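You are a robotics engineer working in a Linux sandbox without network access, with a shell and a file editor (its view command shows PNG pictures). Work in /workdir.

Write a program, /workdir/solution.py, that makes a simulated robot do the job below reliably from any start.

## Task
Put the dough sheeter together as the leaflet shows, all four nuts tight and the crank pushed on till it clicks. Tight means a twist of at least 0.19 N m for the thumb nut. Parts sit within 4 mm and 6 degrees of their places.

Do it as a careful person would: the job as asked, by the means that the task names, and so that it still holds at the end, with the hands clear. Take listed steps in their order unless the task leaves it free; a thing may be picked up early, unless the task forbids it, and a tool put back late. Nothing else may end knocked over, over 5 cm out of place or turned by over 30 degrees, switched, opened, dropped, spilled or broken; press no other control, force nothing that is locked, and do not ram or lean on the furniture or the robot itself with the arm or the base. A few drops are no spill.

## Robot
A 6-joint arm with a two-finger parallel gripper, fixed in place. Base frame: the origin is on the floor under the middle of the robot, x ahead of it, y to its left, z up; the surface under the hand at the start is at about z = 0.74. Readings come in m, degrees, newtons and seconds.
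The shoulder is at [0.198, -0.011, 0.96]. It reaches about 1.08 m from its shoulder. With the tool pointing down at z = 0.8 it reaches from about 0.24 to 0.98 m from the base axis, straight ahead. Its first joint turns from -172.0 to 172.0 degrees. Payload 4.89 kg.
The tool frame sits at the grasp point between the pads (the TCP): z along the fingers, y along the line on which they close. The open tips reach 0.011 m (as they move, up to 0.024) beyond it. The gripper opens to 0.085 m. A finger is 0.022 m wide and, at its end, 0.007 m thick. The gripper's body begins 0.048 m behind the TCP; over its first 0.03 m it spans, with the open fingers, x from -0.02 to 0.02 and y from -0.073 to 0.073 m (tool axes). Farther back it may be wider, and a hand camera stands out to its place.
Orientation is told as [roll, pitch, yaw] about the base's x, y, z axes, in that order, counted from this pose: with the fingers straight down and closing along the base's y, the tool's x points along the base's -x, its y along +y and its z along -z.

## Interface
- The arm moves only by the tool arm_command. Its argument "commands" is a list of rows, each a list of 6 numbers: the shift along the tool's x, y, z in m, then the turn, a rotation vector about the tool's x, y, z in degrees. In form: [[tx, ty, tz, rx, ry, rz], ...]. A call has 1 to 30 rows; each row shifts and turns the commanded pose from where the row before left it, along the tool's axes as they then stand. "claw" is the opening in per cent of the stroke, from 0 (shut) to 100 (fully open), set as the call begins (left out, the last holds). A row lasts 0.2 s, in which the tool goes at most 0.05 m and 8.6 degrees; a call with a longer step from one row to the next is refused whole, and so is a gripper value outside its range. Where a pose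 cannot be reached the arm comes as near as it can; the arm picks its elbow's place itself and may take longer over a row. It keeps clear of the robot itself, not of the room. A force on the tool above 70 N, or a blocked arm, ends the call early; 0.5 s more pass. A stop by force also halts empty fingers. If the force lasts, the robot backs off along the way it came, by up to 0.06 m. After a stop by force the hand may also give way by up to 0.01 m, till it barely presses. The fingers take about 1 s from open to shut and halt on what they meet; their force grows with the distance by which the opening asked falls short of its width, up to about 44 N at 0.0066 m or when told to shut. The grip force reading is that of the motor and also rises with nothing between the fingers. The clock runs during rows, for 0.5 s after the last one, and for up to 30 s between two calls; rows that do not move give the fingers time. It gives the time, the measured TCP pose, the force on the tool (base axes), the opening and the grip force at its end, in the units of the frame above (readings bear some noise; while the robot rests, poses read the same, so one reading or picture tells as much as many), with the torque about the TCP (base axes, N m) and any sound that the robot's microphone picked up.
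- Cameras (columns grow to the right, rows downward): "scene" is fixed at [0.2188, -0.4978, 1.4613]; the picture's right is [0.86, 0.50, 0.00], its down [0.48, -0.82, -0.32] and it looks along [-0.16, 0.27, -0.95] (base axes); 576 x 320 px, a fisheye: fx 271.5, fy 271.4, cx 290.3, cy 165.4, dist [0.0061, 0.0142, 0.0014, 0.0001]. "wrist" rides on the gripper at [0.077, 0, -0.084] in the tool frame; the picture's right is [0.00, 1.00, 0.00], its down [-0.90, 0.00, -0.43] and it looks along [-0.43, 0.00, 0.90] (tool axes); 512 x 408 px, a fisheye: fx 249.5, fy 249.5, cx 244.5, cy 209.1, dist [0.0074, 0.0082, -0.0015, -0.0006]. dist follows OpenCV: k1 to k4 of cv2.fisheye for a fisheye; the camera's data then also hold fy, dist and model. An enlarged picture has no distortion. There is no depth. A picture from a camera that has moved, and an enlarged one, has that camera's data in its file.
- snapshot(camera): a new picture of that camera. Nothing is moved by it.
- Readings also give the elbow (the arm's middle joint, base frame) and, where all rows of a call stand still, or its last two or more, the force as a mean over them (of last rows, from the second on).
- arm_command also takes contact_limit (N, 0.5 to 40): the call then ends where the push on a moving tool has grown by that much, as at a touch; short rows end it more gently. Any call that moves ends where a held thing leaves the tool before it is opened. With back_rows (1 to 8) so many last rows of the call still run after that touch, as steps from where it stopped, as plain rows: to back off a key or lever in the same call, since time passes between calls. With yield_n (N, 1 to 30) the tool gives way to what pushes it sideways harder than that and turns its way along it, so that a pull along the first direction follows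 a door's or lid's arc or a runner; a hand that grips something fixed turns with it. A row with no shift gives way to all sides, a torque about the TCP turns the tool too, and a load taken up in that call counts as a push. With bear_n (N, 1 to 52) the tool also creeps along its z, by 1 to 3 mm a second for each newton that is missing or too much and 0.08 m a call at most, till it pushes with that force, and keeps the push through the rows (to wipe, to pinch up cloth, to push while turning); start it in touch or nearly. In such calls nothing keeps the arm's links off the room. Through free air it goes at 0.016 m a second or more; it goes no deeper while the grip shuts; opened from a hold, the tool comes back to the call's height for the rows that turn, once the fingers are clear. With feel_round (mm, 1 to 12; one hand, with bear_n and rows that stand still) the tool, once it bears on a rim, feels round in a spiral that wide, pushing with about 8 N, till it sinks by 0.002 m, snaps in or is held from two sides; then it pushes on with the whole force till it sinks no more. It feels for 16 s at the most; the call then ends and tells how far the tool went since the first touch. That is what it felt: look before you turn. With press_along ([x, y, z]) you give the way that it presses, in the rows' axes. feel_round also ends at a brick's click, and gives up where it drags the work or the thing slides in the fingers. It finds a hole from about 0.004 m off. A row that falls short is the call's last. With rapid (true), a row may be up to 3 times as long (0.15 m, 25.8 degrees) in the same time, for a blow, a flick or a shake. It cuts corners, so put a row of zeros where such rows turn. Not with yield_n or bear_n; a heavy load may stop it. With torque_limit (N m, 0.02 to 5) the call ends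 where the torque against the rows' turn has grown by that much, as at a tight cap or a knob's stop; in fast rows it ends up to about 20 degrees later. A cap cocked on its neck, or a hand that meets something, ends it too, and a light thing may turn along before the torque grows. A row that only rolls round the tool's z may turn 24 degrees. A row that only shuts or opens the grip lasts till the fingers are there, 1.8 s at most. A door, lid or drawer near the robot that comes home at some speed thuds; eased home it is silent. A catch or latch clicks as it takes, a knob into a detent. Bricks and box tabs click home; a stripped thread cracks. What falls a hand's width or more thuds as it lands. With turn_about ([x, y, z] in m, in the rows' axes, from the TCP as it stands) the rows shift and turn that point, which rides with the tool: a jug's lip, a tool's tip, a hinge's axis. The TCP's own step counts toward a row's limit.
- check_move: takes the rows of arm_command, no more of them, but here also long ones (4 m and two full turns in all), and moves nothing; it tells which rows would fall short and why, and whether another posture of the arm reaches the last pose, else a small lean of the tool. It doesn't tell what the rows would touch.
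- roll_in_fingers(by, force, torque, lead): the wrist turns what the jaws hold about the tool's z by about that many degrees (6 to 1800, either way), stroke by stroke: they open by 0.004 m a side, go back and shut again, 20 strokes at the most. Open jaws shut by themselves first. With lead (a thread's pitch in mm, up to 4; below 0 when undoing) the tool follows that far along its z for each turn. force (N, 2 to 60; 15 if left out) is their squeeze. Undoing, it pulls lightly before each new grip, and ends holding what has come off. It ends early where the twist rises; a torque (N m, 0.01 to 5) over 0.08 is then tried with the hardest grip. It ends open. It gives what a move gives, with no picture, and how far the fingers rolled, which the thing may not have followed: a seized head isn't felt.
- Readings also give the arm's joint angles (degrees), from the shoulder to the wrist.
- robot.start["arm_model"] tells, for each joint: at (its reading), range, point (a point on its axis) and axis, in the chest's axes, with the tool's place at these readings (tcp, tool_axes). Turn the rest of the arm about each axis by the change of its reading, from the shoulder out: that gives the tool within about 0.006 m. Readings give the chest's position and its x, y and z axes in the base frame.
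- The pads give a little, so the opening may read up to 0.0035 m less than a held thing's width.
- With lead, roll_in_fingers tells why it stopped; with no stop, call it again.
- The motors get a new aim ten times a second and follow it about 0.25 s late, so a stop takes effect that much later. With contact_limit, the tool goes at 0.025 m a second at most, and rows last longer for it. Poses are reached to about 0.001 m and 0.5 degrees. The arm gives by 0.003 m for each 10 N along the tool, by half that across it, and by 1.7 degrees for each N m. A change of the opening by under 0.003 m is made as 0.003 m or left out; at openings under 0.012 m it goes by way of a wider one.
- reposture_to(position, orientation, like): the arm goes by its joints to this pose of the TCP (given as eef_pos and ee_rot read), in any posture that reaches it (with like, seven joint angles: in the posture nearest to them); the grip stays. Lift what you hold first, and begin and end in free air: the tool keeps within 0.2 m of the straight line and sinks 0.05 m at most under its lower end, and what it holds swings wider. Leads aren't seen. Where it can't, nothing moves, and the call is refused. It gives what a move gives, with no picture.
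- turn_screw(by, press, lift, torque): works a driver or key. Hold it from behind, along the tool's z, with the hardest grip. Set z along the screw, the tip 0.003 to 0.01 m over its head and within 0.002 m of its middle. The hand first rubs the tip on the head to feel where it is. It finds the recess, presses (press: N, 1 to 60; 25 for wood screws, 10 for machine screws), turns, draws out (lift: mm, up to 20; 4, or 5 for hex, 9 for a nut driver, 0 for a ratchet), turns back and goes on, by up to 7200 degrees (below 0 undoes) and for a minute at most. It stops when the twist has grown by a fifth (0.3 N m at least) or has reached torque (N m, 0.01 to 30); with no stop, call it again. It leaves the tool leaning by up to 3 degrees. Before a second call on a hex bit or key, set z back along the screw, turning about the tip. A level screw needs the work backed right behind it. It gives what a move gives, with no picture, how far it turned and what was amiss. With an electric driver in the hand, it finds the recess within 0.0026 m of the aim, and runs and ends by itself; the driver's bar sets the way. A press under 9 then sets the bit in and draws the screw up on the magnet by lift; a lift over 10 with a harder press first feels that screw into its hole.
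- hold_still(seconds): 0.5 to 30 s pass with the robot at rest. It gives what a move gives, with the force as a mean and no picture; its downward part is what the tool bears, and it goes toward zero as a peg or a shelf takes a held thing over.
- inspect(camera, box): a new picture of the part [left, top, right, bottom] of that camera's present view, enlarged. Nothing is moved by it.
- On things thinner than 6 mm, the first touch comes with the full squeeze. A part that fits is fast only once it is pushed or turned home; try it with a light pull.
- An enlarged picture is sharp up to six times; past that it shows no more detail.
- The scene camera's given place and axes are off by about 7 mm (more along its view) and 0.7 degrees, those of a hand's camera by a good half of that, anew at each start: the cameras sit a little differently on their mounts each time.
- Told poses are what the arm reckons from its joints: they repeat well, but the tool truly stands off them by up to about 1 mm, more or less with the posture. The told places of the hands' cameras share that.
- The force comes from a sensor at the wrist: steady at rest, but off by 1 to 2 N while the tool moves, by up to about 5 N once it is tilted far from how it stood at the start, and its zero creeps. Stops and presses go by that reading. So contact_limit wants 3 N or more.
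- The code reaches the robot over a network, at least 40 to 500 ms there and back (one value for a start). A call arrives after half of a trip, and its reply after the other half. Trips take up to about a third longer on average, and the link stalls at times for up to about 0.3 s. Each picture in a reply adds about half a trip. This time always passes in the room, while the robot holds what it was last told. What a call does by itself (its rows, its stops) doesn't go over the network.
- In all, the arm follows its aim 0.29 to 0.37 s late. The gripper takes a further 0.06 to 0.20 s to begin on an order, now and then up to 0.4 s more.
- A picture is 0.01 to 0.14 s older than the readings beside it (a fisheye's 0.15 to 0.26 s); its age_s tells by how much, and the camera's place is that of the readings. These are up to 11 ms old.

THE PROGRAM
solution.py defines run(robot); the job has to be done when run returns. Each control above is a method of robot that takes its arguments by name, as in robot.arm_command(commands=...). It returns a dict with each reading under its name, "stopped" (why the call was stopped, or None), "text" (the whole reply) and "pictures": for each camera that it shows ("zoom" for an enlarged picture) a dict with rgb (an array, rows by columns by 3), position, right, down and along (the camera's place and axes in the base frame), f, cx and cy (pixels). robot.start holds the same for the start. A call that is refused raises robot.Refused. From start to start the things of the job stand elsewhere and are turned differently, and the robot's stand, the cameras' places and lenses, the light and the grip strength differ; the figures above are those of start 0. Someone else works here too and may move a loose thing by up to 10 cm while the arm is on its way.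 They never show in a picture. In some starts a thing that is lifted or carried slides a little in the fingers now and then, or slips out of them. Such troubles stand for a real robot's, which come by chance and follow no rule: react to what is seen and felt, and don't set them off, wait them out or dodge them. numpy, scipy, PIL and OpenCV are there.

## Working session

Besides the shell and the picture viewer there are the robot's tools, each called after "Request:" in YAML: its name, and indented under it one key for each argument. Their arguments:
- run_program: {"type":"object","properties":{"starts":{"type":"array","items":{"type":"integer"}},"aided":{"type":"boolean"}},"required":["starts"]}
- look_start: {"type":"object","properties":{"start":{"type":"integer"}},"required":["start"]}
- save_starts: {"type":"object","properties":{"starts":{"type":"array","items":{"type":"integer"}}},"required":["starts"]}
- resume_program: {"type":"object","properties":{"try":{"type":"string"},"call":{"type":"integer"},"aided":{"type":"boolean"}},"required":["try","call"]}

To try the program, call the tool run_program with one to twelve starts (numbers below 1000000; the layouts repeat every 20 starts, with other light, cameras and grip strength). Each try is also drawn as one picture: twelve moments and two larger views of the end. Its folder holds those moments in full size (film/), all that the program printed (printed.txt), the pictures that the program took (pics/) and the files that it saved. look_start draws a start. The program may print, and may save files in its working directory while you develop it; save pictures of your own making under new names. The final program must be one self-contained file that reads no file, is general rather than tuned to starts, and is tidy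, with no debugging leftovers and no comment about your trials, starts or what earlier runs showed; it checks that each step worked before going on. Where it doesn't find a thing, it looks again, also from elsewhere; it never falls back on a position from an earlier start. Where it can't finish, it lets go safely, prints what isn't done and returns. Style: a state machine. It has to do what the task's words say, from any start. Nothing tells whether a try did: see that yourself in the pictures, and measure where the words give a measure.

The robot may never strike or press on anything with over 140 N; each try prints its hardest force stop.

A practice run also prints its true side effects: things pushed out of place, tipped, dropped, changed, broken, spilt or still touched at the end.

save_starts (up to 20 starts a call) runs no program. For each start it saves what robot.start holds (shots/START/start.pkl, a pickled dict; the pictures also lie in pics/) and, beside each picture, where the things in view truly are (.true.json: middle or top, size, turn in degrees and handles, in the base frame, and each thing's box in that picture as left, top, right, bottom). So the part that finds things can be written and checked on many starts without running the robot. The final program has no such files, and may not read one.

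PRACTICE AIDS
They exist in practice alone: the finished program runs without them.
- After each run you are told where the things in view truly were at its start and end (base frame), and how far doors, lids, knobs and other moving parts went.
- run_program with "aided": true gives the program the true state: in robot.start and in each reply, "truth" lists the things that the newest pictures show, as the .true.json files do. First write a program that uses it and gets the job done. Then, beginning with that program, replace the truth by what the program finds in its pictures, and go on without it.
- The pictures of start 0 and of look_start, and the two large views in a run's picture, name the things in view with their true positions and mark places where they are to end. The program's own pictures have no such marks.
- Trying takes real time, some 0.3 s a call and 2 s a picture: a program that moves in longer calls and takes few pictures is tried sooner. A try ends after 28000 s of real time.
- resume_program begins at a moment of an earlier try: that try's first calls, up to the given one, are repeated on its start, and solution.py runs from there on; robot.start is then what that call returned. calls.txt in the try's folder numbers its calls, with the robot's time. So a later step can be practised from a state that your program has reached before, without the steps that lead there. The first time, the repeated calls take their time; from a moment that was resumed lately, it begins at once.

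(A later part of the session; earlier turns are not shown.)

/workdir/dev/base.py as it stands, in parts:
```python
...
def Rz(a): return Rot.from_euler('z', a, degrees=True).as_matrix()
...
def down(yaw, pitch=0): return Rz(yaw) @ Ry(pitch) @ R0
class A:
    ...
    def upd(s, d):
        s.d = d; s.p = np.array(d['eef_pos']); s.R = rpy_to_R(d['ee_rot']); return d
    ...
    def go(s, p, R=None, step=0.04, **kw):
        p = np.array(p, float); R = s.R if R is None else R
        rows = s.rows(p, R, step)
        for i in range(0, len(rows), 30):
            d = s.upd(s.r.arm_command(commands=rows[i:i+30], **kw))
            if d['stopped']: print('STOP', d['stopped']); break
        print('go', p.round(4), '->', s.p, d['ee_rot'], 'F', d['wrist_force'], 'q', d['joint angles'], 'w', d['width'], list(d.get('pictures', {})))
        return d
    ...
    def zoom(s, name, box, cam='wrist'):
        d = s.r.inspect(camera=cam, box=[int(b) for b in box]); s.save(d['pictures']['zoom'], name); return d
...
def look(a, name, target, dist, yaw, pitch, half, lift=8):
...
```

```bash
cd /workdir && cut -c1-170 runs/005_start19/printed.txt | head -60; cat > dev/mont.py <<'EOF'
import sys,cv2,numpy as np
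out=sys.argv[1]; cols=int(sys.argv[2]); size=int(sys.argv[3]); fs=sys.argv[4:]
ims=[]
for f in fs:
    im=cv2.imread(f); s=size/max(im.shape[:2]); im=cv2.resize(im,None,fx=s,fy=s,interpolation=cv2.INTER_CUBIC if s>1 else cv2.INTER_AREA)
    c=np.zeros((size,size,3),np.uint8); c[:im.shape[0],:im.shape[1]]=im[:size,:size]
    cv2.putText(c,f.split('/')[-1][:-4],(3,12),0,0.42,(0,255,255),1); ims.append(c)
while len(ims)%cols: ims.append(np.zeros((size,size,3),np.uint8))
cv2.imwrite(out,np.vstack([np.hstack(ims[i:i+cols]) for i in range(0,len(ims),cols)]))
EOF
python3 dev/mont.py pics/m.png 4 512 runs/005_start19/fr*.png runs/005_start19/over.png
```

```text
go [ 0.3  -0.45  1.15] -> [ 0.3006 -0.4495  1.1507] [-0.2, 0.0, -43.0] F [-0.1, -0.1, 0.4] q [-77.0, 0.0, 0.0, 88.9, 89.0, 90.2, -34.0] w 0.0851 []
go [ 0.4676 -0.4593  1.0871] -> [ 0.467  -0.4588  1.0865] [0.2, 16.9, -43.0] F [-0.7, 0.4, 0.6] q [-59.2, 25.4, 0.0, 64.3, 73.4, 94.5, -15.6] w 0.0851 []
go [ 0.3628 -0.3616  1.0724] -> [ 0.3632 -0.3624  1.0731] [-0.2, -14.9, -42.9] F [0.9, -0.3, -0.1] q [-70.1, -12.2, 0.0, 115.7, 116.9, 83.4, -26.4] w 0.0851 []
go [ 0.5646 -0.5498  1.0206] -> [ 0.5256 -0.5137  1.0296] [0.2, 37.7, -42.8] F [-0.6, 0.3, 1.2] q [-56.1, 64.4, 0.0, 5.0, 32.4, 97.9, -10.6] w 0.0851 []
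go [ 0.3367 -0.4314  1.0724] -> [ 0.3381 -0.4317  1.0731] [0.0, -15.0, 1.9] F [0.6, 0.0, -1.1] q [-79.6, -2.4, 0.0, 104.5, 104.3, 75.2, -81.2] w 0.0851 []
go [ 0.3676 -0.4992  1.0724] -> [ 0.3675 -0.4987  1.0718] [0.2, -15.0, 47.1] F [0.0, 0.7, -0.9] q [-76.8, 14.1, 0.0, 83.4, 88.9, 77.7, -124.8] w 0.0851 []
go [ 0.4653 -0.3944  1.0871] -> [ 0.4648 -0.3942  1.0873] [-0.2, 17.1, 46.9] F [-0.5, -0.7, 0.9] q [-50.7, 8.8, 0.0, 90.8, 102.1, 106.9, -98.0] w 0.0851 []
go [ 0.5558 -0.2974  1.0206] -> [ 0.5565 -0.2974  1.021 ] [0.1, 49.9, 47.4] F [-0.1, -1.9, 1.8] q [-26.6, 23.3, 0.0, 87.9, 92.9, 137.3, -65.8] w 0.0851 []
go [ 0.4306 -0.3307  1.0724] -> [ 0.4303 -0.3307  1.0729] [0.0, -14.7, -88.4] F [0.5, -0.5, 0.0] q [-53.2, -5.6, 0.0, 109.9, 116.5, 98.4, 34.3] w 0.0851 []
go [ 0.5004 -0.3568  1.0724] -> [ 0.5001 -0.3558  1.0721] [0.2, -15.5, -133.1] F [-0.4, -0.5, 0.7] q [-46.0, 9.8, 0.0, 91.2, 102.1, 105.5, 86.9] w 0.0851 []
go [ 0.4027 -0.4616  1.0871] -> [ 0.403  -0.4626  1.086 ] [0.2, 17.3, -132.7] F [0.7, 1.1, -1.1] q [-73.4, 12.0, 0.0, 84.3, 87.5, 75.1, 58.2] w 0.0851 []
go [ 0.3122 -0.5586  1.0206] -> [ 0.3115 -0.5581  1.021 ] [-0.1, 49.9, -133.2] F [1.3, 2.8, -3.2] q [-90.7, 33.0, 0.0, 67.9, 59.5, 59.0, 30.5] w 0.0851 []
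go [ 0.3115 -0.5581  1.05  ] -> [ 0.3121 -0.5577  1.0497] [0.0, 0.2, -45.0] F [0.1, -0.3, -0.2] q [-78.3, 15.5, 0.0, 85.8, 101.1, 90.1, -33.3] w 0.0851 []
go [ 0.303 -0.554  1.05 ] -> [ 0.3027 -0.5539  1.0502] [0.2, -0.3, -45.1] F [0.2, 0.2, 0.0] q [-79.3, 14.4, 0.0, 87.4, 101.8, 89.7, -34.2] w 0.0851 []
go [ 0.3365 -0.5875  0.8492] -> [ 0.3354 -0.5875  0.849 ] [-0.1, 17.2, -44.8] F [-0.5, 0.3, 0.9] q [-73.7, 38.2, 0.0, 80.3, 103.5, 98.3, -27.8] w 0.0851 []
go [ 0.2884 -0.5394  0.8581] -> [ 0.2891 -0.5395  0.858 ] [-0.1, -20.1, -45.3] F [1.1, -0.6, -0.5] q [-85.7, 19.9, 0.0, 120.3, 155.8, 77.2, -38.7] w 0.0851 []
go [ 0.2836 -0.5611  0.8581] -> [ 0.2839 -0.5609  0.8584] [0.0, -19.8, 20.0] F [0.5, 1.1, -1.4] q [-88.8, 26.0, 0.0, 102.6, 122.0, 71.3, -109.9] w 0.0851 []
go [ 0.3176 -0.5394  0.8581] -> [ 0.318  -0.539   0.8582] [-0.2, -19.9, -134.9] F [-0.7, -0.9, 1.1] q [-70.1, 25.2, 0.0, 109.1, 142.9, 108.0, 63.4] w 0.0851 []
go [ 0.3648 -0.6158  0.8156] -> [ 0.3644 -0.6161  0.8159] [0.3, 44.8, -44.9] F [-1.0, 1.1, 0.8] q [-69.1, 64.5, 0.0, 38.4, 60.7, 106.6, -17.7] w 0.0851 []
go [ 0.3644 -0.6161  1.05  ] -> [ 0.3651 -0.6156  1.0494] [0.1, 0.2, -44.8] F [-0.2, -0.2, 0.1] q [-74.9, 25.9, 0.0, 71.5, 97.2, 90.0, -30.1] w 0.0851 []
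go [ 0.051 -0.491  1.05 ] -> [ 0.0501 -0.4916  1.05  ] [0.1, 0.0, -44.9] F [0.0, -0.2, 0.4] q [-106.9, -1.0, 0.0, 104.7, 103.6, 90.0, -62.1] w 0.0851 []
go [ 0.0843 -0.5243  0.8801] -> [ 0.0846 -0.5255  0.8804] [-0.1, 17.0, -45.0] F [-0.8, 0.4, 0.8] q [-96.0, 20.3, 0.0, 105.3, 114.7, 103.2, -49.7] w 0.0851 []
go [ 0.0278 -0.4678  0.8849] -> [ 0.0415 -0.4812  0.884 ] [-0.3, -11.5, -44.9] F [0.8, -0.4, -0.4] q [-114.0, 6.0, 0.0, 127.4, 137.9, 79.4, -68.6] w 0.0851 []
go [ 0.0201 -0.5022  0.8849] -> [ 0.0398 -0.4831  0.8841] [-0.1, -12.0, -39.4] F [0.9, -0.6, -0.4] q [-114.6, 6.5, 0.0, 126.5, 136.1, 78.5, -74.8] w 0.0851 []
go [ 0.0742 -0.4678  0.8849] -> [ 0.0412 -0.4822  0.884 ] [0.1, -12.4, -44.2] F [0.7, -0.2, -0.3] q [-114.6, 6.1, 0.0, 127.3, 137.5, 78.3, -69.9] w 0.0851 []
go [ 0.1193 -0.5593  0.8443] -> [ 0.1196 -0.559   0.8442] [-0.4, 45.1, -45.3] F [-1.1, 1.3, 1.1] q [-86.1, 40.8, 0.0, 81.0, 84.8, 117.8, -31.4] w 0.0851 []
go [ 0.1196 -0.559   1.05  ] -> [ 0.1186 -0.5591  1.05  ] [0.0, -0.2, -45.0] F [0.5, -0.1, -0.3] q [-97.9, 8.6, 0.0, 94.4, 103.1, 89.8, -52.9] w 0.0851 []
go [ 0.248 -0.411  1.05 ] -> [ 0.2484 -0.4117  1.0497] [0.0, 0.0, -45.0] F [-0.2, -0.4, 0.4] q [-82.6, -6.6, 0.0, 109.9, 103.3, 90.0, -37.6] w 0.0851 []
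go [ 0.2813 -0.4443  0.8681] -> [ 0.281  -0.4443  0.8681] [0.1, 17.3, -45.1] F [-0.1, -0.1, 1.3] q [-75.0, 19.1, 0.0, 107.9, 111.9, 98.5, -28.7] w 0.0851 []
go [ 0.2248 -0.3878  0.8729] -> [ 0.2247 -0.3876  0.873 ] [-0.2, -20.3, -45.0] F [1.2, -0.9, -0.4] q [-95.0, -3.1, 0.0, 144.8, 155.2, 74.7, -48.2] w 0.0851 []
go [ 0.2171 -0.4222  0.8729] -> [ 0.2173 -0.4223  0.8724] [0.0, -20.1, 20.4] F [0.7, 1.1, -1.4] q [-97.0, 6.9, 0.0, 125.7, 123.1, 72.2, -118.9] w 0.0851 []
go [ 0.2712 -0.3878  0.8729] -> [ 0.2706 -0.3882  0.8733] [0.1, -19.9, -135.1] F [-0.6, -0.9, 1.3] q [-69.2, 6.5, 0.0, 132.6, 147.6, 108.1, 64.6] w 0.0851 []
go [ 0.3163 -0.4793  0.8323] -> [ 0.3044 -0.4788  0.8421] [4.4, 41.4, -40.4] F [-45.5, 9.2, 36.2] q [-70.4, 39.3, 0.0, 82.0, 82.1, 105.3, -22.8] w 0.0829 []
go [ 0.3044 -0.4788  1.05  ] -> [ 0.3339 -0.4802  1.0397] [-3.3, 3.6, -46.9] F [-0.1, 0.0, 0.3] q [-72.3, 9.2, 0.0, 94.8, 102.3, 94.5, -25.4] w 0.0851 []
go [ 0.145 -0.399  1.05 ] -> [ 0.146  -0.3995  1.0506] [0.0, 0.0, -44.8] F [0.3, 0.0, 0.2] q [-97.0, -13.3, 0.0, 115.2, 101.9, 90.1, -52.1] w 0.0851 []
go [ 0.1785 -0.4325  0.8462] -> [ 0.1777 -0.4322  0.8455] [0.0, 17.3, -45.0] F [-0.7, 0.4, 0.8] q [-85.9, 15.4, 0.0, 118.3, 120.4, 101.2, -39.7] w 0.0851 []
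go [ 0.1304 -0.3844  0.8551] -> [ 0.139  -0.3929  0.8537] [-0.2, -13.6, -45.0] F [1.1, -0.3, -0.5] q [-105.9, -1.9, 0.0, 143.6, 148.7, 78.2, -60.1] w 0.0851 []
go [ 0.1256 -0.4061  0.8551] -> [ 0.1388 -0.3929  0.8536] [0.0, -13.8, -44.3] F [1.0, -0.4, -0.8] q [-106.2, -1.9, 0.0, 143.6, 148.4, 77.8, -61.2] w 0.0851 []
go [ 0.1596 -0.3844  0.8551] -> [ 0.1593 -0.3846  0.8543] [-0.1, -20.1, -135.1] F [-0.4, -0.7, 1.0] q [-85.8, 2.9, 0.0, 143.3, 159.6, 105.2, 47.6] w 0.0851 []
go [ 0.2068 -0.4608  0.8126] -> [ 0.2072 -0.4603  0.8128] [0.1, 45.0, -44.7] F [-1.0, 1.3, 1.1] q [-77.3, 36.2, 0.0, 94.2, 90.3, 112.3, -24.3] w 0.0851 []
go [ 0.2072 -0.4603  1.05  ] -> [ 0.2077 -0.4598  1.051 ] [-0.3, -0.2, -44.8] F [0.3, 0.1, -0.3] q [-88.3, -2.4, 0.0, 106.0, 103.9, 90.1, -43.5] w 0.0851 []
go [ 0.171 -0.619  1.05 ] -> [ 0.1697 -0.6197  1.0475] [0.2, 0.3, -45.2] F [-0.1, 0.3, 0.4] q [-92.2, 18.0, 0.0, 82.8, 100.5, 90.1, -47.0] w 0.0851 []
go [ 0.2041 -0.6521  0.9101] -> [ 0.2044 -0.652   0.9108] [-0.1, 17.1, -45.0] F [-0.6, 0.0, 0.8] q [-85.1, 36.3, 0.0, 74.3, 97.4, 101.0, -38.8] w 0.0851 []
go [ 0.1306 -0.5786  0.9067] -> [ 0.1305 -0.5784  0.9069] [0.1, -20.1, -44.9] F [0.9, -0.8, -0.7] q [-103.6, 14.6, 0.0, 116.1, 141.4, 72.9, -57.2] w 0.0851 []
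go [ 0.1173 -0.6386  0.9067] -> [ 0.1172 -0.638   0.9067] [-0.1, -20.1, 19.9] F [0.9, 0.9, -1.2] q [-103.4, 28.9, 0.0, 88.2, 105.8, 73.2, -124.9] w 0.0851 []
go [ 0.2114 -0.5786  0.9067] -> [ 0.2115 -0.5789  0.906 ] [-0.2, -19.9, -134.9] F [-0.3, -1.3, 0.9] q [-81.8, 19.8, 0.0, 109.3, 141.2, 105.9, 51.4] w 0.0851 []
go [ 0.2524 -0.7004  0.8698] -> [ 0.2526 -0.7011  0.8703] [-0.2, 45.0, -45.0] F [-1.2, 1.2, 1.6] q [-77.8, 70.5, 0.0, 18.9, 49.5, 112.7, -24.5] w 0.0851 []
go [ 0.2526 -0.7011  1.05  ] -> [ 0.2522 -0.7004  1.0504] [-0.1, 0.0, -44.9] F [0.2, -0.1, -0.1] q [-85.3, 31.7, 0.0, 62.7, 94.3, 90.1, -40.4] w 0.0851 []
go [ 0.088 -0.541  1.05 ] -> [ 0.0886 -0.5411  1.0492] [-0.1, -0.1, -44.9] F [-0.2, -0.4, 0.5] q [-101.3, 5.8, 0.0, 97.7, 103.7, 90.0, -56.4] w 0.0851 []
go [ 0.1211 -0.5741  0.9131] -> [ 0.1218 -0.5736  0.9134] [0.2, 17.0, -45.3] F [-0.3, 0.4, 1.4] q [-92.1, 24.3, 0.0, 93.3, 105.6, 102.2, -45.5] w 0.0851 []
go [ 0.0476 -0.5006  0.9097] -> [ 0.0523 -0.5055  0.9102] [-0.1, -17.6, -45.1] F [1.1, -0.3, -0.6] q [-114.4, 5.2, 0.0, 125.1, 136.8, 73.6, -68.4] w 0.0851 []
go [ 0.0343 -0.5606  0.9097] -> [ 0.0505 -0.5072  0.9102] [0.1, -17.9, -42.9] F [0.9, -0.4, -0.5] q [-114.9, 5.7, 0.0, 124.4, 135.6, 73.0, -71.1] w 0.0851 []
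go [ 0.1284 -0.5006  0.9097] -> [ 0.1291 -0.5002  0.9092] [-0.5, -19.9, -134.7] F [-0.6, -0.8, 1.0] q [-90.7, 8.0, 0.0, 125.3, 147.6, 104.1, 42.3] w 0.0851 []
go [ 0.1694 -0.6224  0.8728] -> [ 0.1694 -0.6226  0.874 ] [0.0, 44.7, -44.8] F [-0.9, 1.2, 0.8] q [-82.7, 48.6, 0.0, 61.4, 71.9, 115.6, -28.9] w 0.0851 []
go [ 0.1694 -0.6226  1.05  ] -> [ 0.1698 -0.6224  1.0491] [-0.2, 0.3, -45.1] F [0.1, -0.1, -0.4] q [-92.1, 18.2, 0.0, 82.4, 100.6, 90.4, -47.0] w 0.0851 []
go [ 0.804 -0.242  1.05 ] -> [ 0.8048 -0.2418  1.0519] [0.0, -0.1, -45.2] F [-0.2, -0.3, 0.0] q [-27.8, 41.1, 0.0, 47.0, 88.2, 90.0, 17.4] w 0.0851 []
go [ 0.8371 -0.2751  0.9101] -> [ 0.8375 -0.275   0.9111] [0.2, 16.6, -44.7] F [-0.4, 0.4, 0.9] q [-30.1, 67.2, 0.0, 16.1, 67.2, 85.7, 14.0] w 0.0851 []
go [ 0.7636 -0.2016  0.9067] -> [ 0.7636 -0.2015  0.9064] [0.0, -19.8, -44.8] F [1.1, -0.6, -0.4] q [-24.3, 32.2, 0.0, 91.4, 142.3, 96.8, 19.5] w 0.0851 []
go [ 0.7503 -0.2616  0.9067] -> [ 0.7503 -0.2616  0.9071] [0.1, -19.9, 19.7] F [0.8, 1.0, -1.3] q [-36.7, 32.9, 0.0, 88.1, 132.2, 73.5, -54.8] w 0.0851 []
go [ 0.8444 -0.2016  0.9067] -> [ 0.8439 -0.2017  0.9071] [0.4, -20.1, -134.9] F [-0.6, -1.1, 1.2] q [-18.6, 56.5, 0.0, 40.0, 87.6, 108.1, 117.7] w 0.0851 []
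```

View /workdir/pics/m.png

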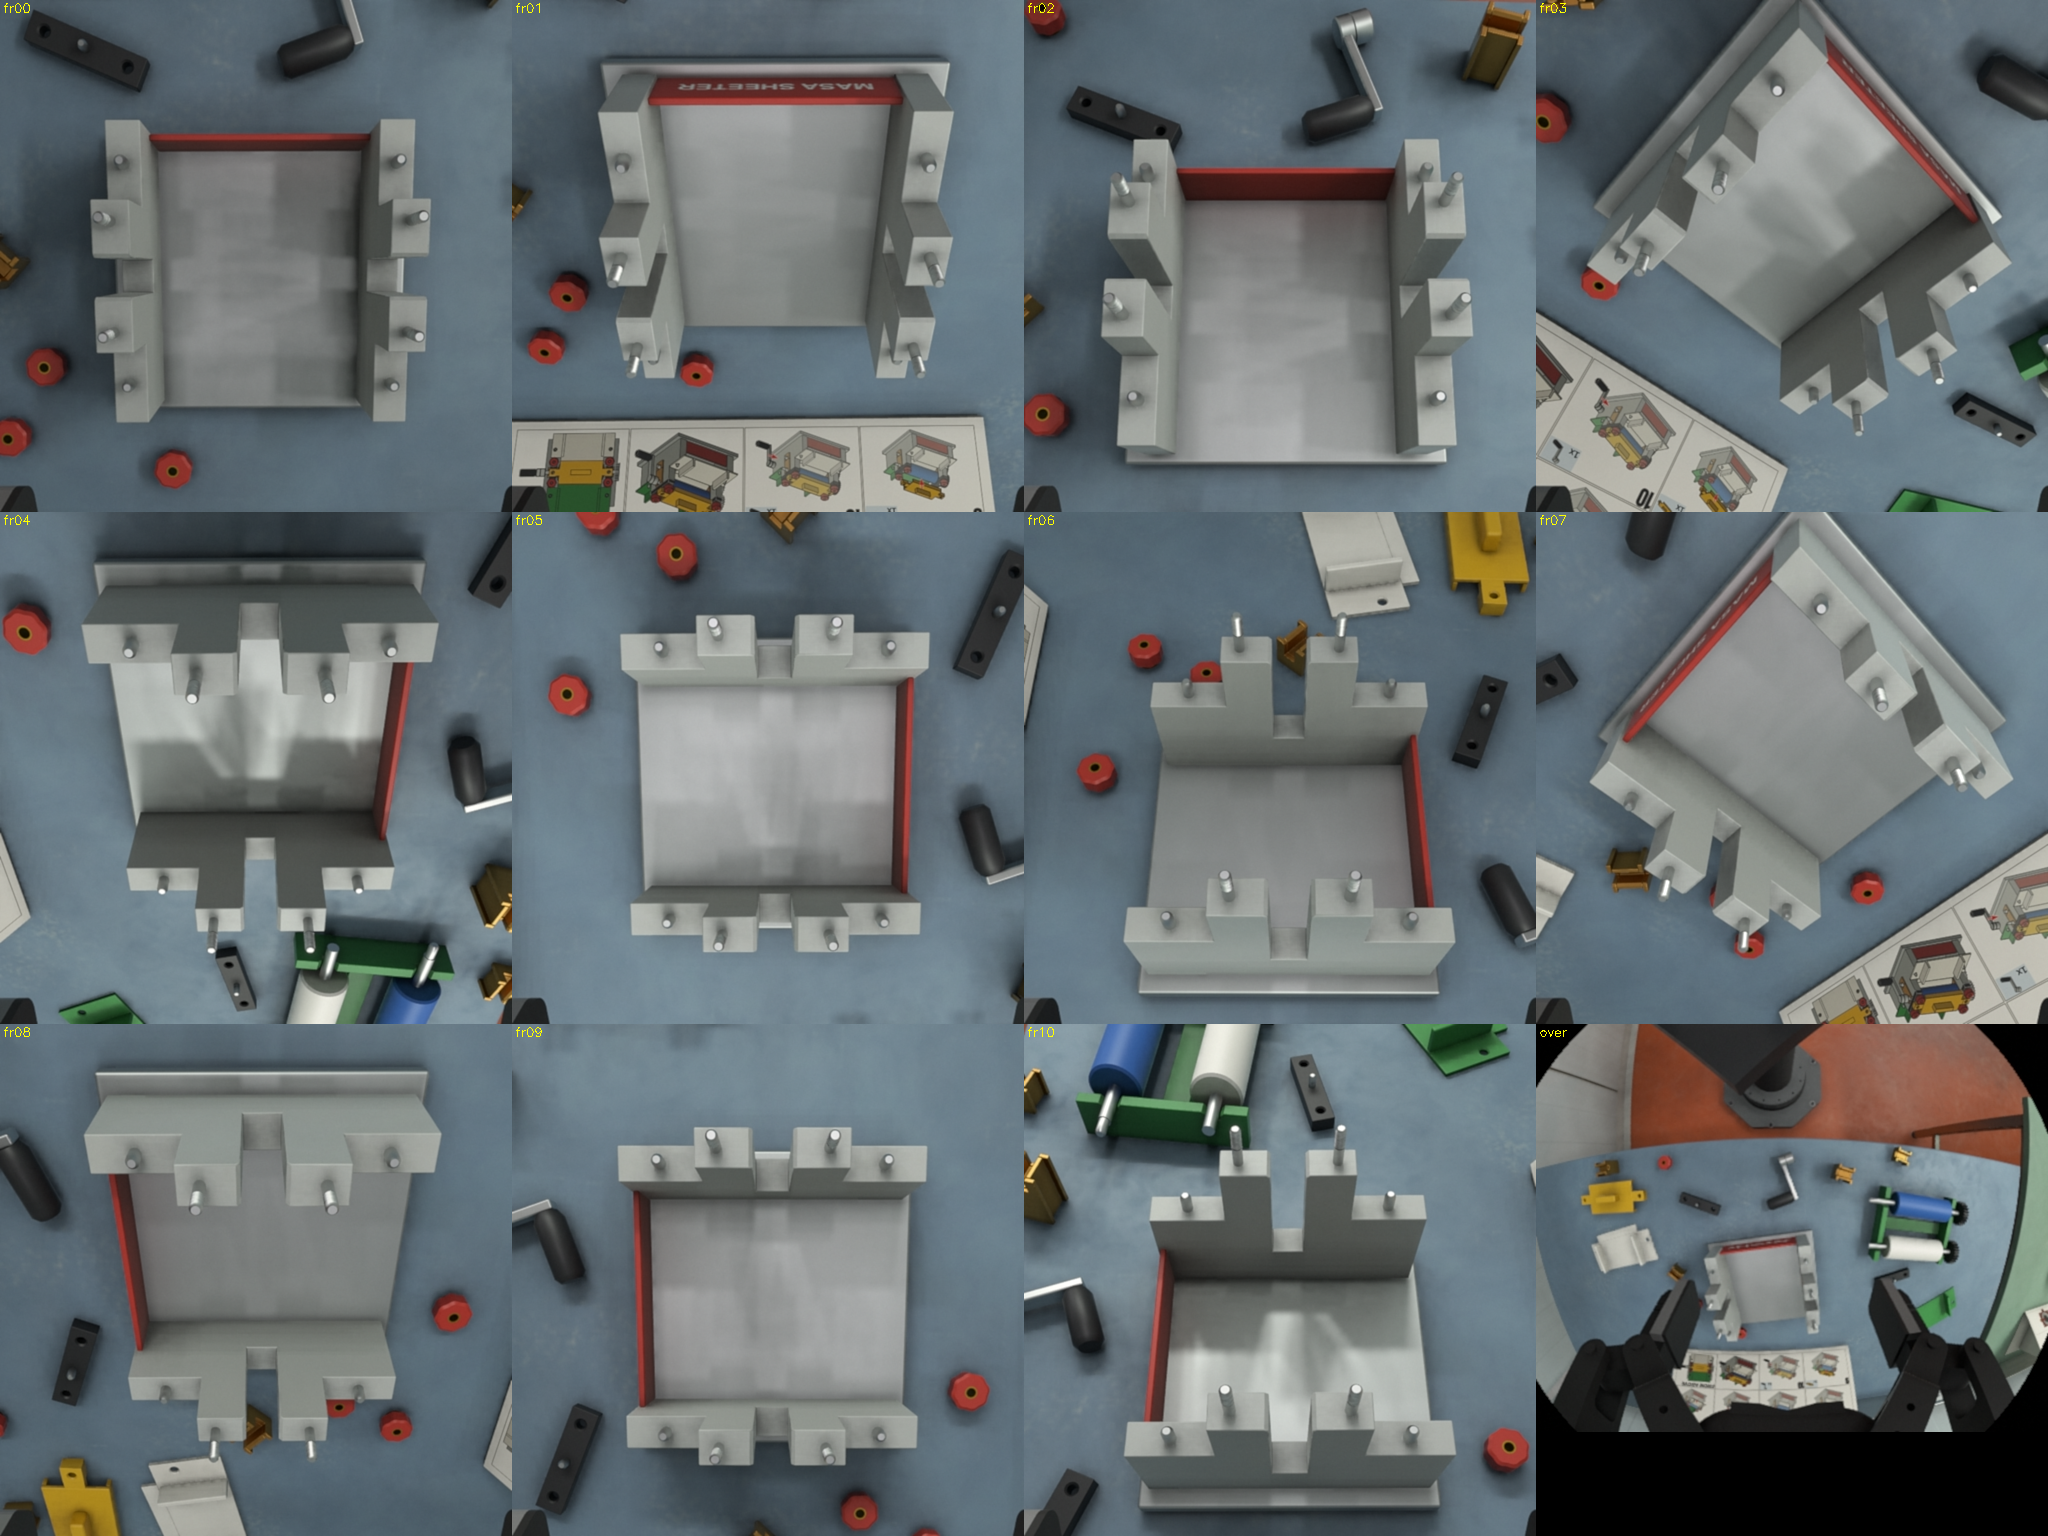

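```bash
cd /workdir && R=runs/005_start19; python3 dev/mont.py pics/m.png 5 400 $R/short*.png $R/tall*.png $R/bar*.png $R/nut*.png;  python3 dev/mont.py pics/m2.png 5 400 $R/wt*.png $R/gt*.png $R/guard*.png $R/rol*.png
```

```text
(no output)
```

View /workdir/pics/m.png

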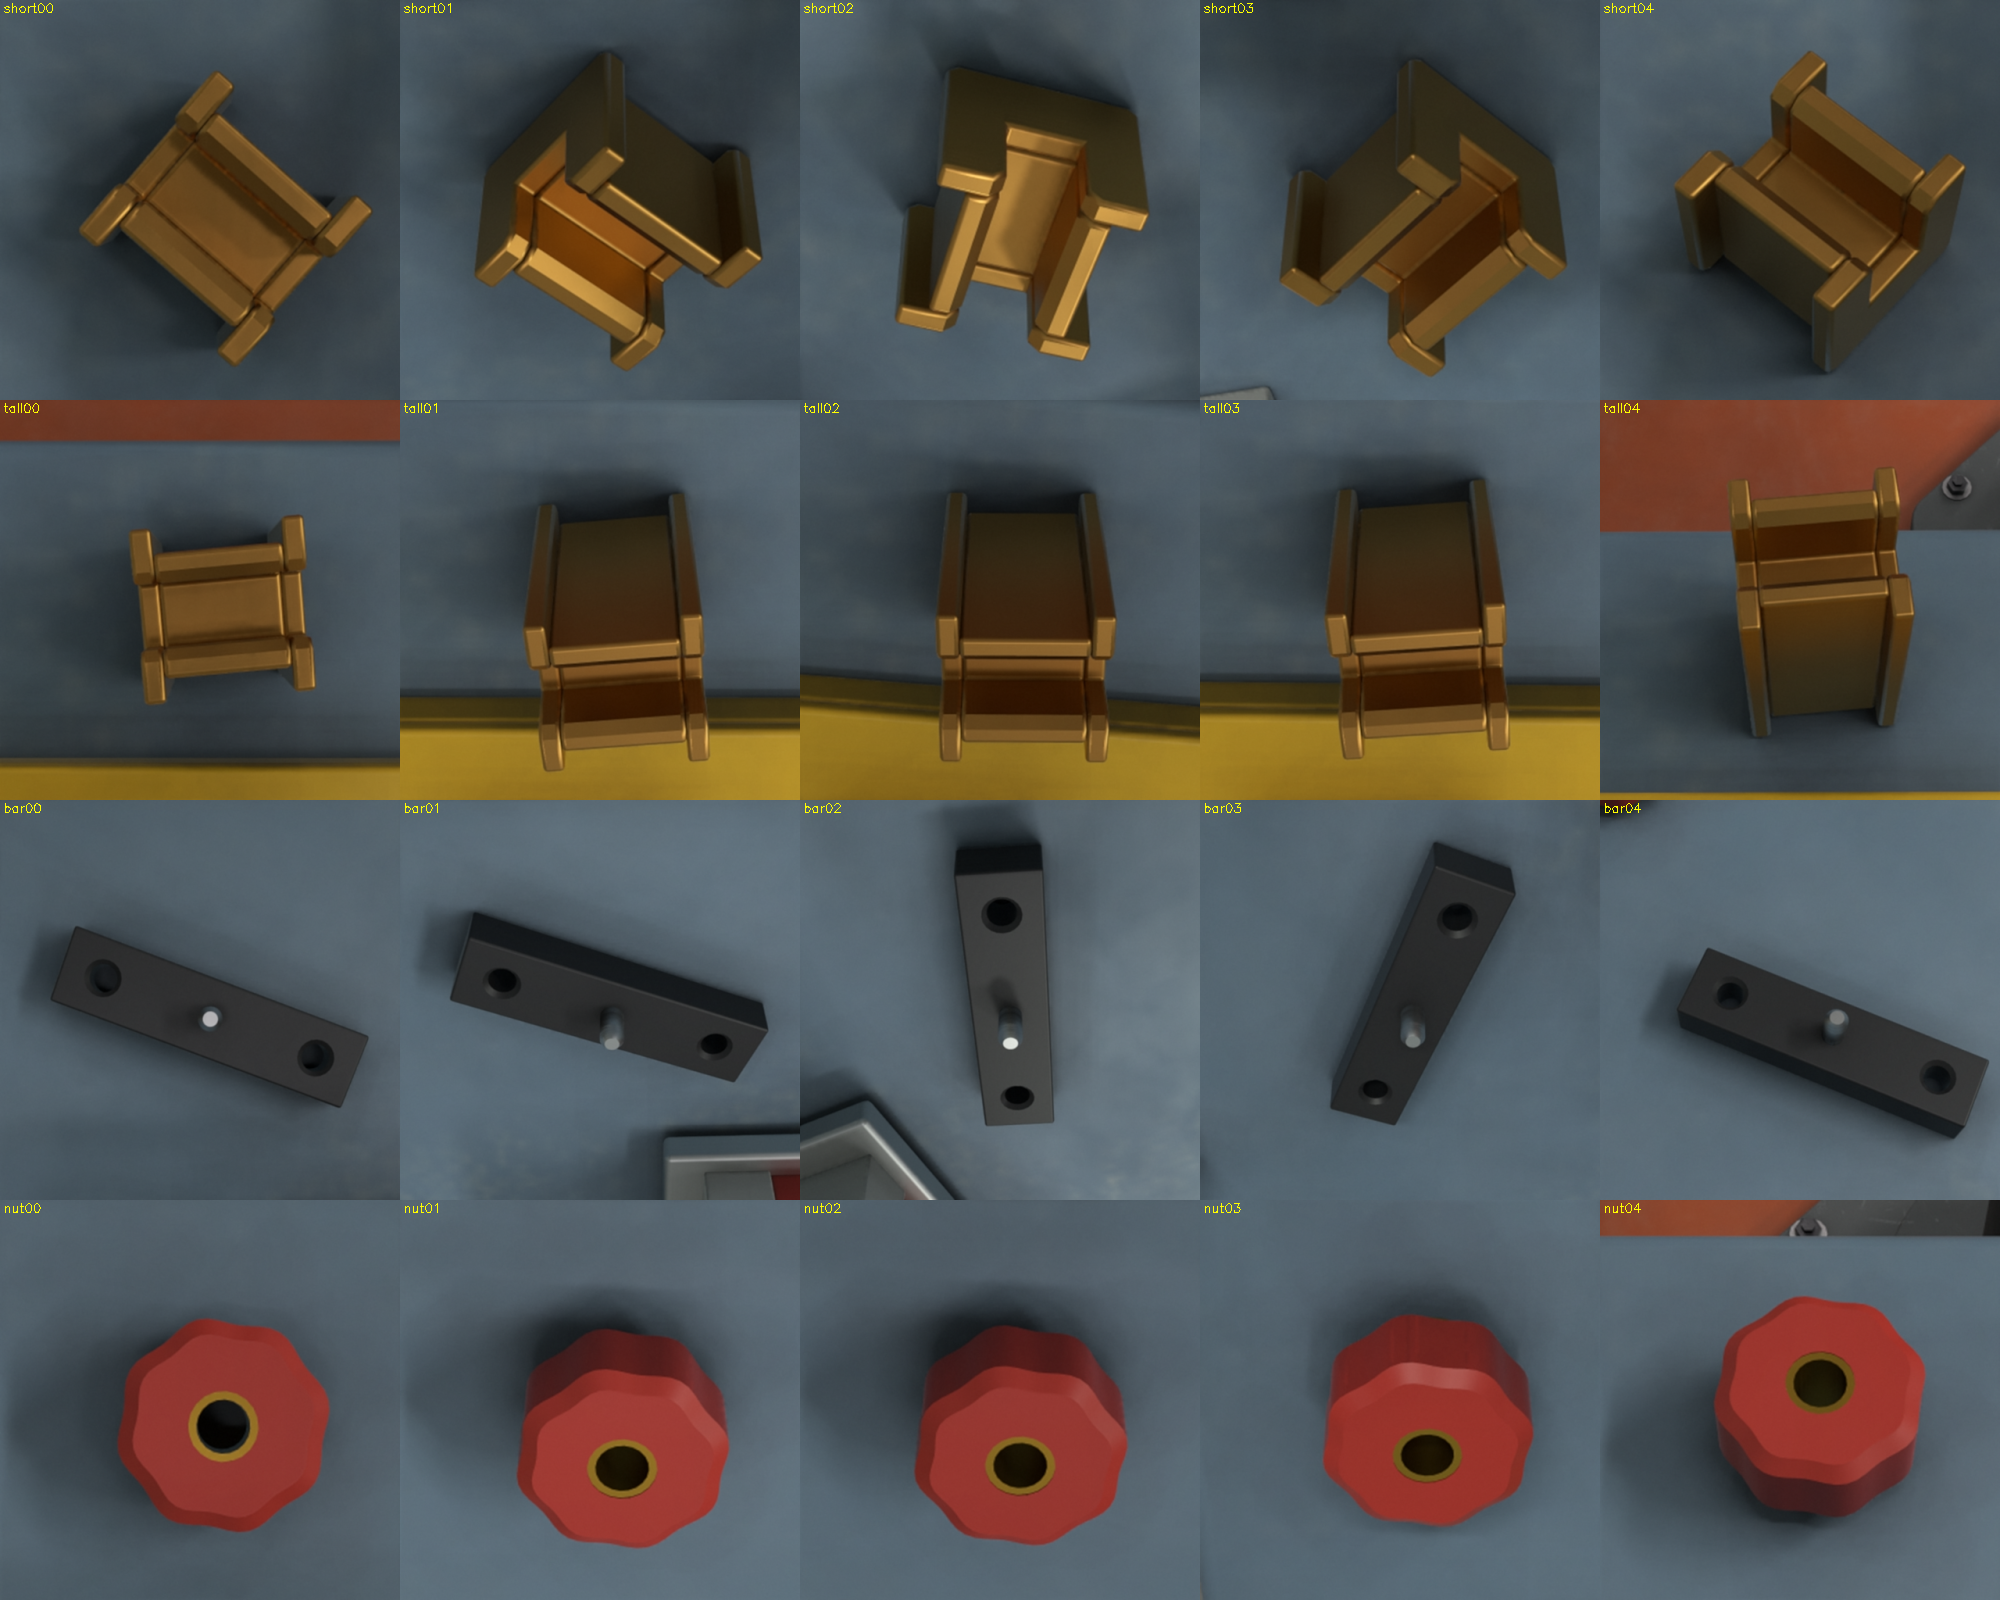

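View /workdir/pics/m2.png

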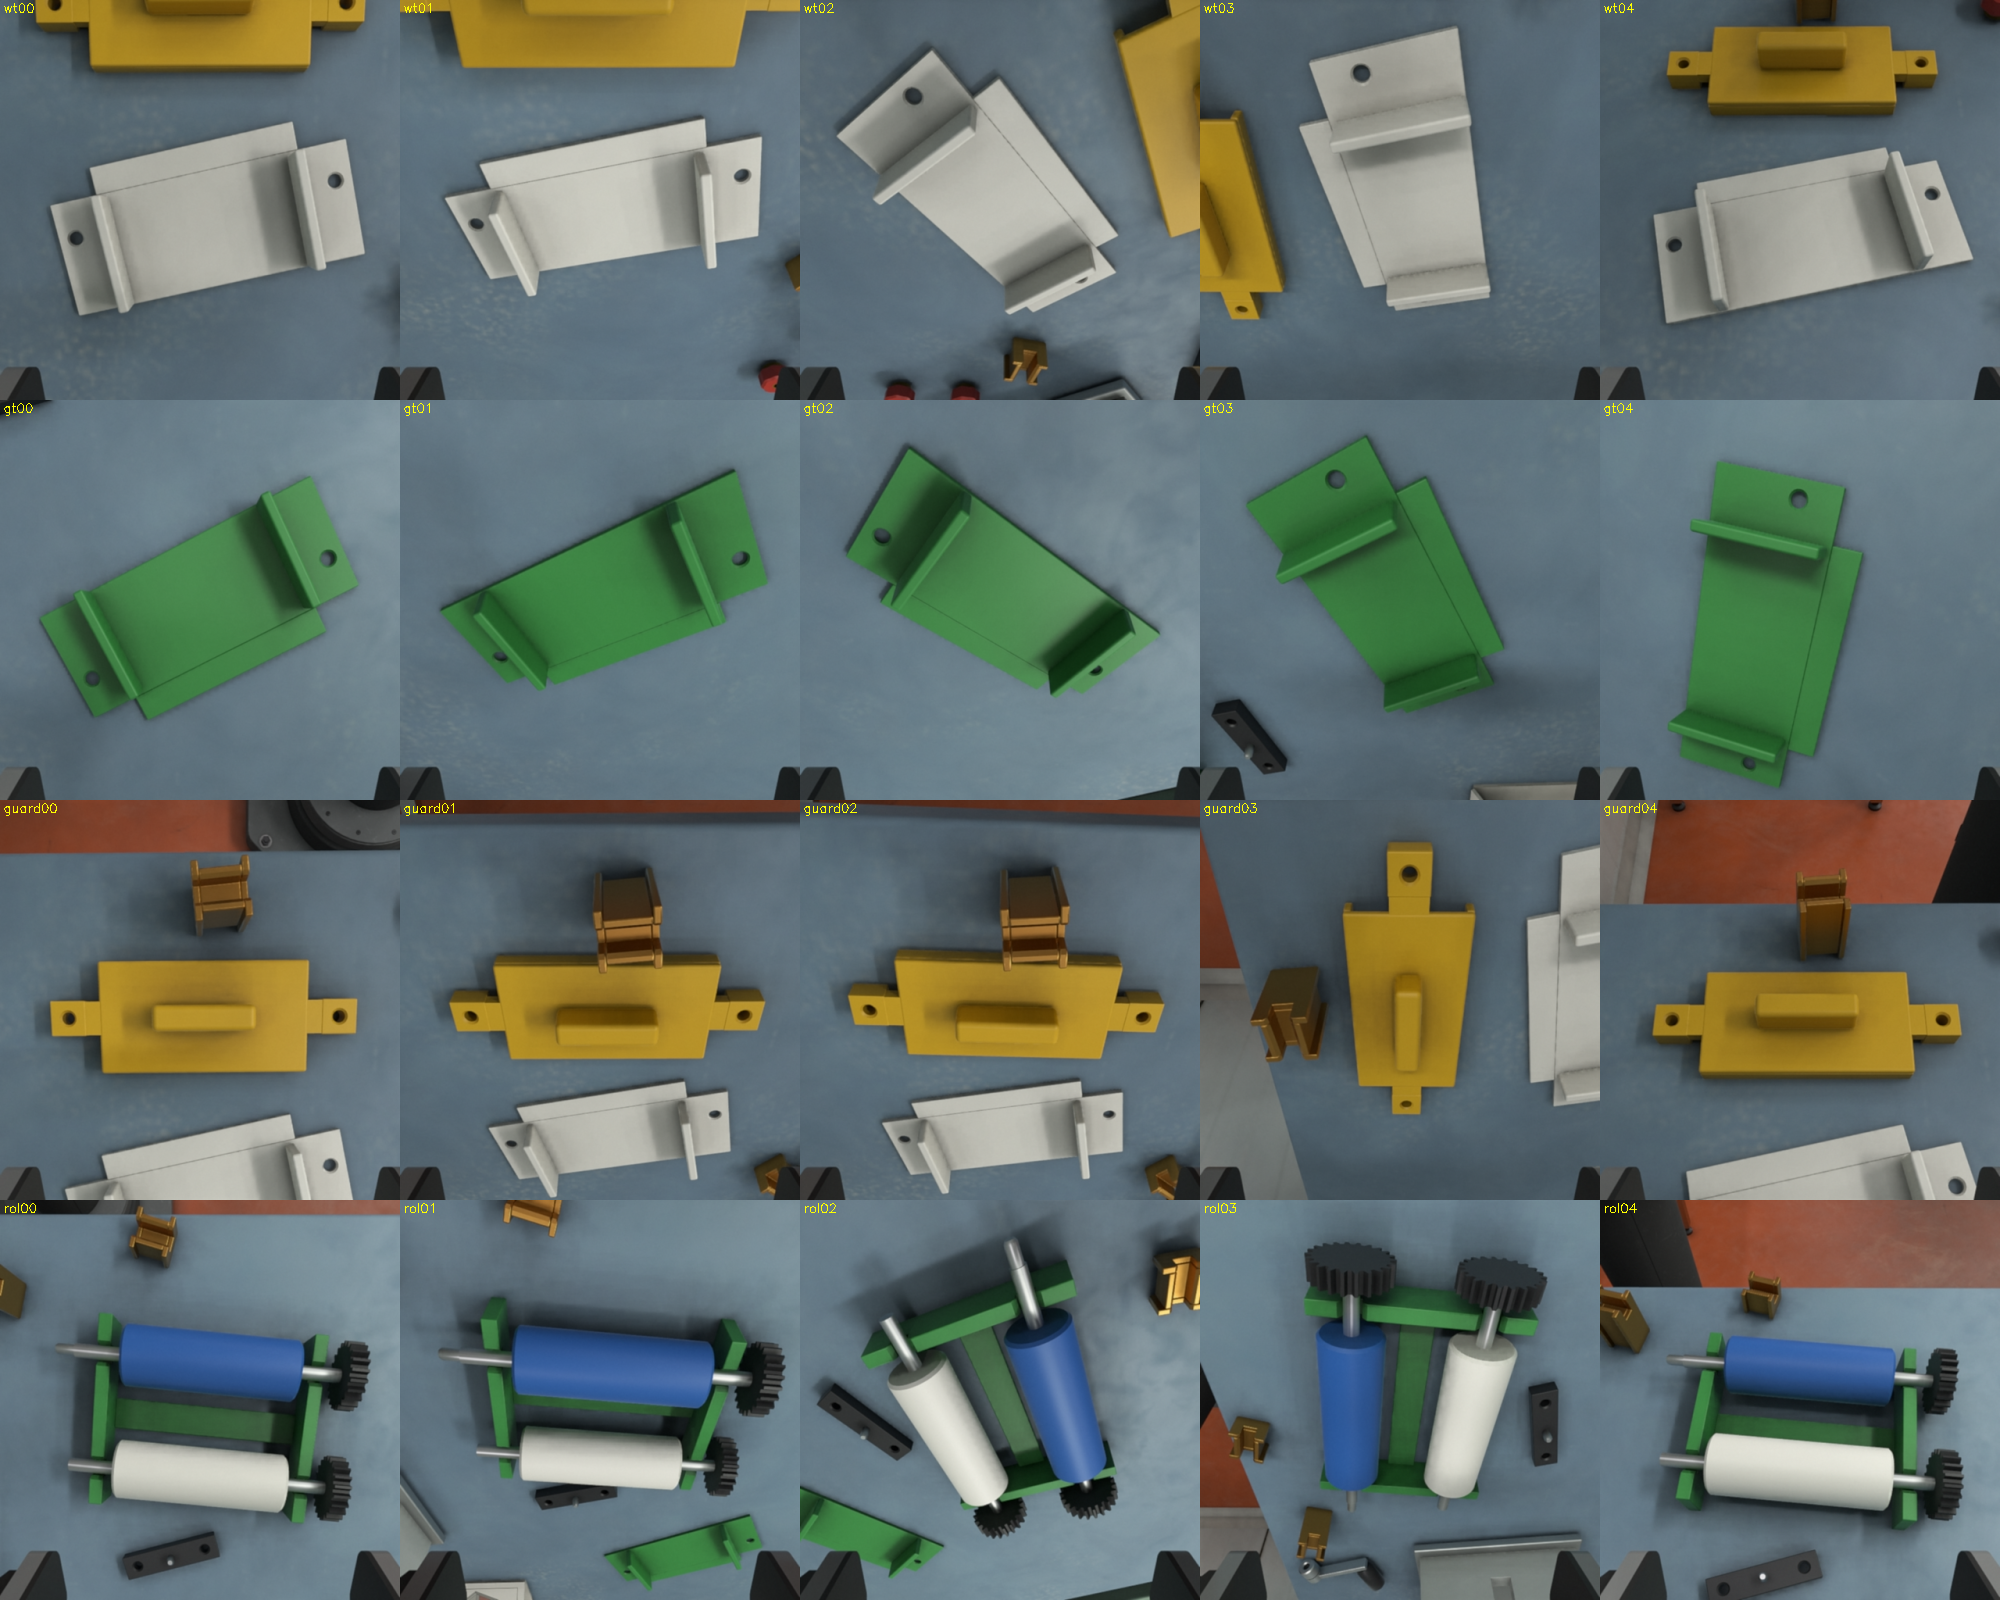

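```bash
cd /workdir && python3 - <<'EOF'
import pickle,numpy as np
p=pickle.load(open('runs/005_start19/fr02.pkl','rb'))
def bp(u,v,z):
    d=p['along']+p['right']*(u-p['cx'])/p['f']+p['down']*(v-p['cy'])/p['f']
    return p['position']+d*(z-p['position'][2])/d[2]
for u,v in [(328,25),(354,105),(283,130)]: print(bp(u,v,0.75))
print(p['f'],p['cx'],p['cy'])
EOF
cat dev/base.py > solution.py; cat >> solution.py <<'EOF'
def run(robot):
    a=A(robot)
    a.go([0.3,-0.3,1.05],down(-45))
    def show(t,d): a.upd(d); print(t,d['eef_pos'],d['ee_rot'],d['wrist_force'],d['width'],d['time_s'])
    for i in range(3): show('zero',robot.arm_command(commands=[[0]*6]))
    show('hold',robot.hold_still(seconds=1))
    for i in range(5): show('x+0.3',robot.arm_command(commands=[[0,0,0.0003,0,0,0]]))
    for i in range(5): show('y+0.3',robot.arm_command(commands=[[0,0.0003,0,0,0,0]]))
    for i in range(5): show('y-0.3',robot.arm_command(commands=[[0,-0.0003,0,0,0,0]]))
    for i in range(3): show('y+3',robot.arm_command(commands=[[0,0.003,0,0,0,0]]))
    for i in range(3): show('y-3',robot.arm_command(commands=[[0,-0.003,0,0,0,0]]))
    for i in range(3): show('rz.2',robot.arm_command(commands=[[0,0,0,0,0,0.2]]))
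    for i in range(4): a.go([0.3,-0.32,1.03],down(-45))
    for c in (100,70,50,33,24,10,0):
        show(f'claw{c}',robot.arm_command(commands=[[0]*6]*6,claw=c))
        a.zoom(f'fing{c:03d}',[95,130,395,408])
    robot.arm_command(commands=[[0]*6]*6,claw=100)
    c=[0.323,-0.268,0.752]
    for k,(yaw,pitch) in enumerate([(-45,17),(-135,17),(-135,-15),(-135,45),(45,-15),(45,40),(-90,-10)]):
        look(a,f'crank{k:02d}',c,0.27,yaw,pitch,0.06)
    a.go([a.p[0],a.p[1],1.05],down(-45))
    ax=np.array([-0.766,-0.643,0]); c=np.array([0.542,-0.117,0.771])+ax*0.095
    for k,(yaw,pitch) in enumerate([(-45,17),(-45,-10),(40,-20),(-140,50),(-45,45)]):
        look(a,f'end{k:02d}',c,0.24,yaw,pitch,0.03)
    a.go([a.p[0],a.p[1],1.05],down(-45))
    fr=np.array([0.434,-0.428,0.74]); Rf=Rz(-133)
    c=fr+Rf@[0.075,0,0.11]
    for k,(yaw,pitch) in enumerate([(-43,17),(-43,-15),(47,-20),(47,17),(-133,-20),(47,50)]):
        look(a,f'tow{k:02d}',c,0.22,yaw,pitch,0.05)
    a.go([a.p[0],a.p[1],1.05],down(-45))
EOF
```

```text
[ 0.3071175  -0.23744927  0.75      ]
[ 0.36704174 -0.2701466   0.75      ]
[ 0.34692576 -0.32096457  0.75      ]
620.0 257.4 362.7
```

```bash
cd /workdir && sed -i 's/c=\[0.323,-0.268,0.752\]/c=[0.335,-0.275,0.752]/' solution.py
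```

```text
(no output)
```

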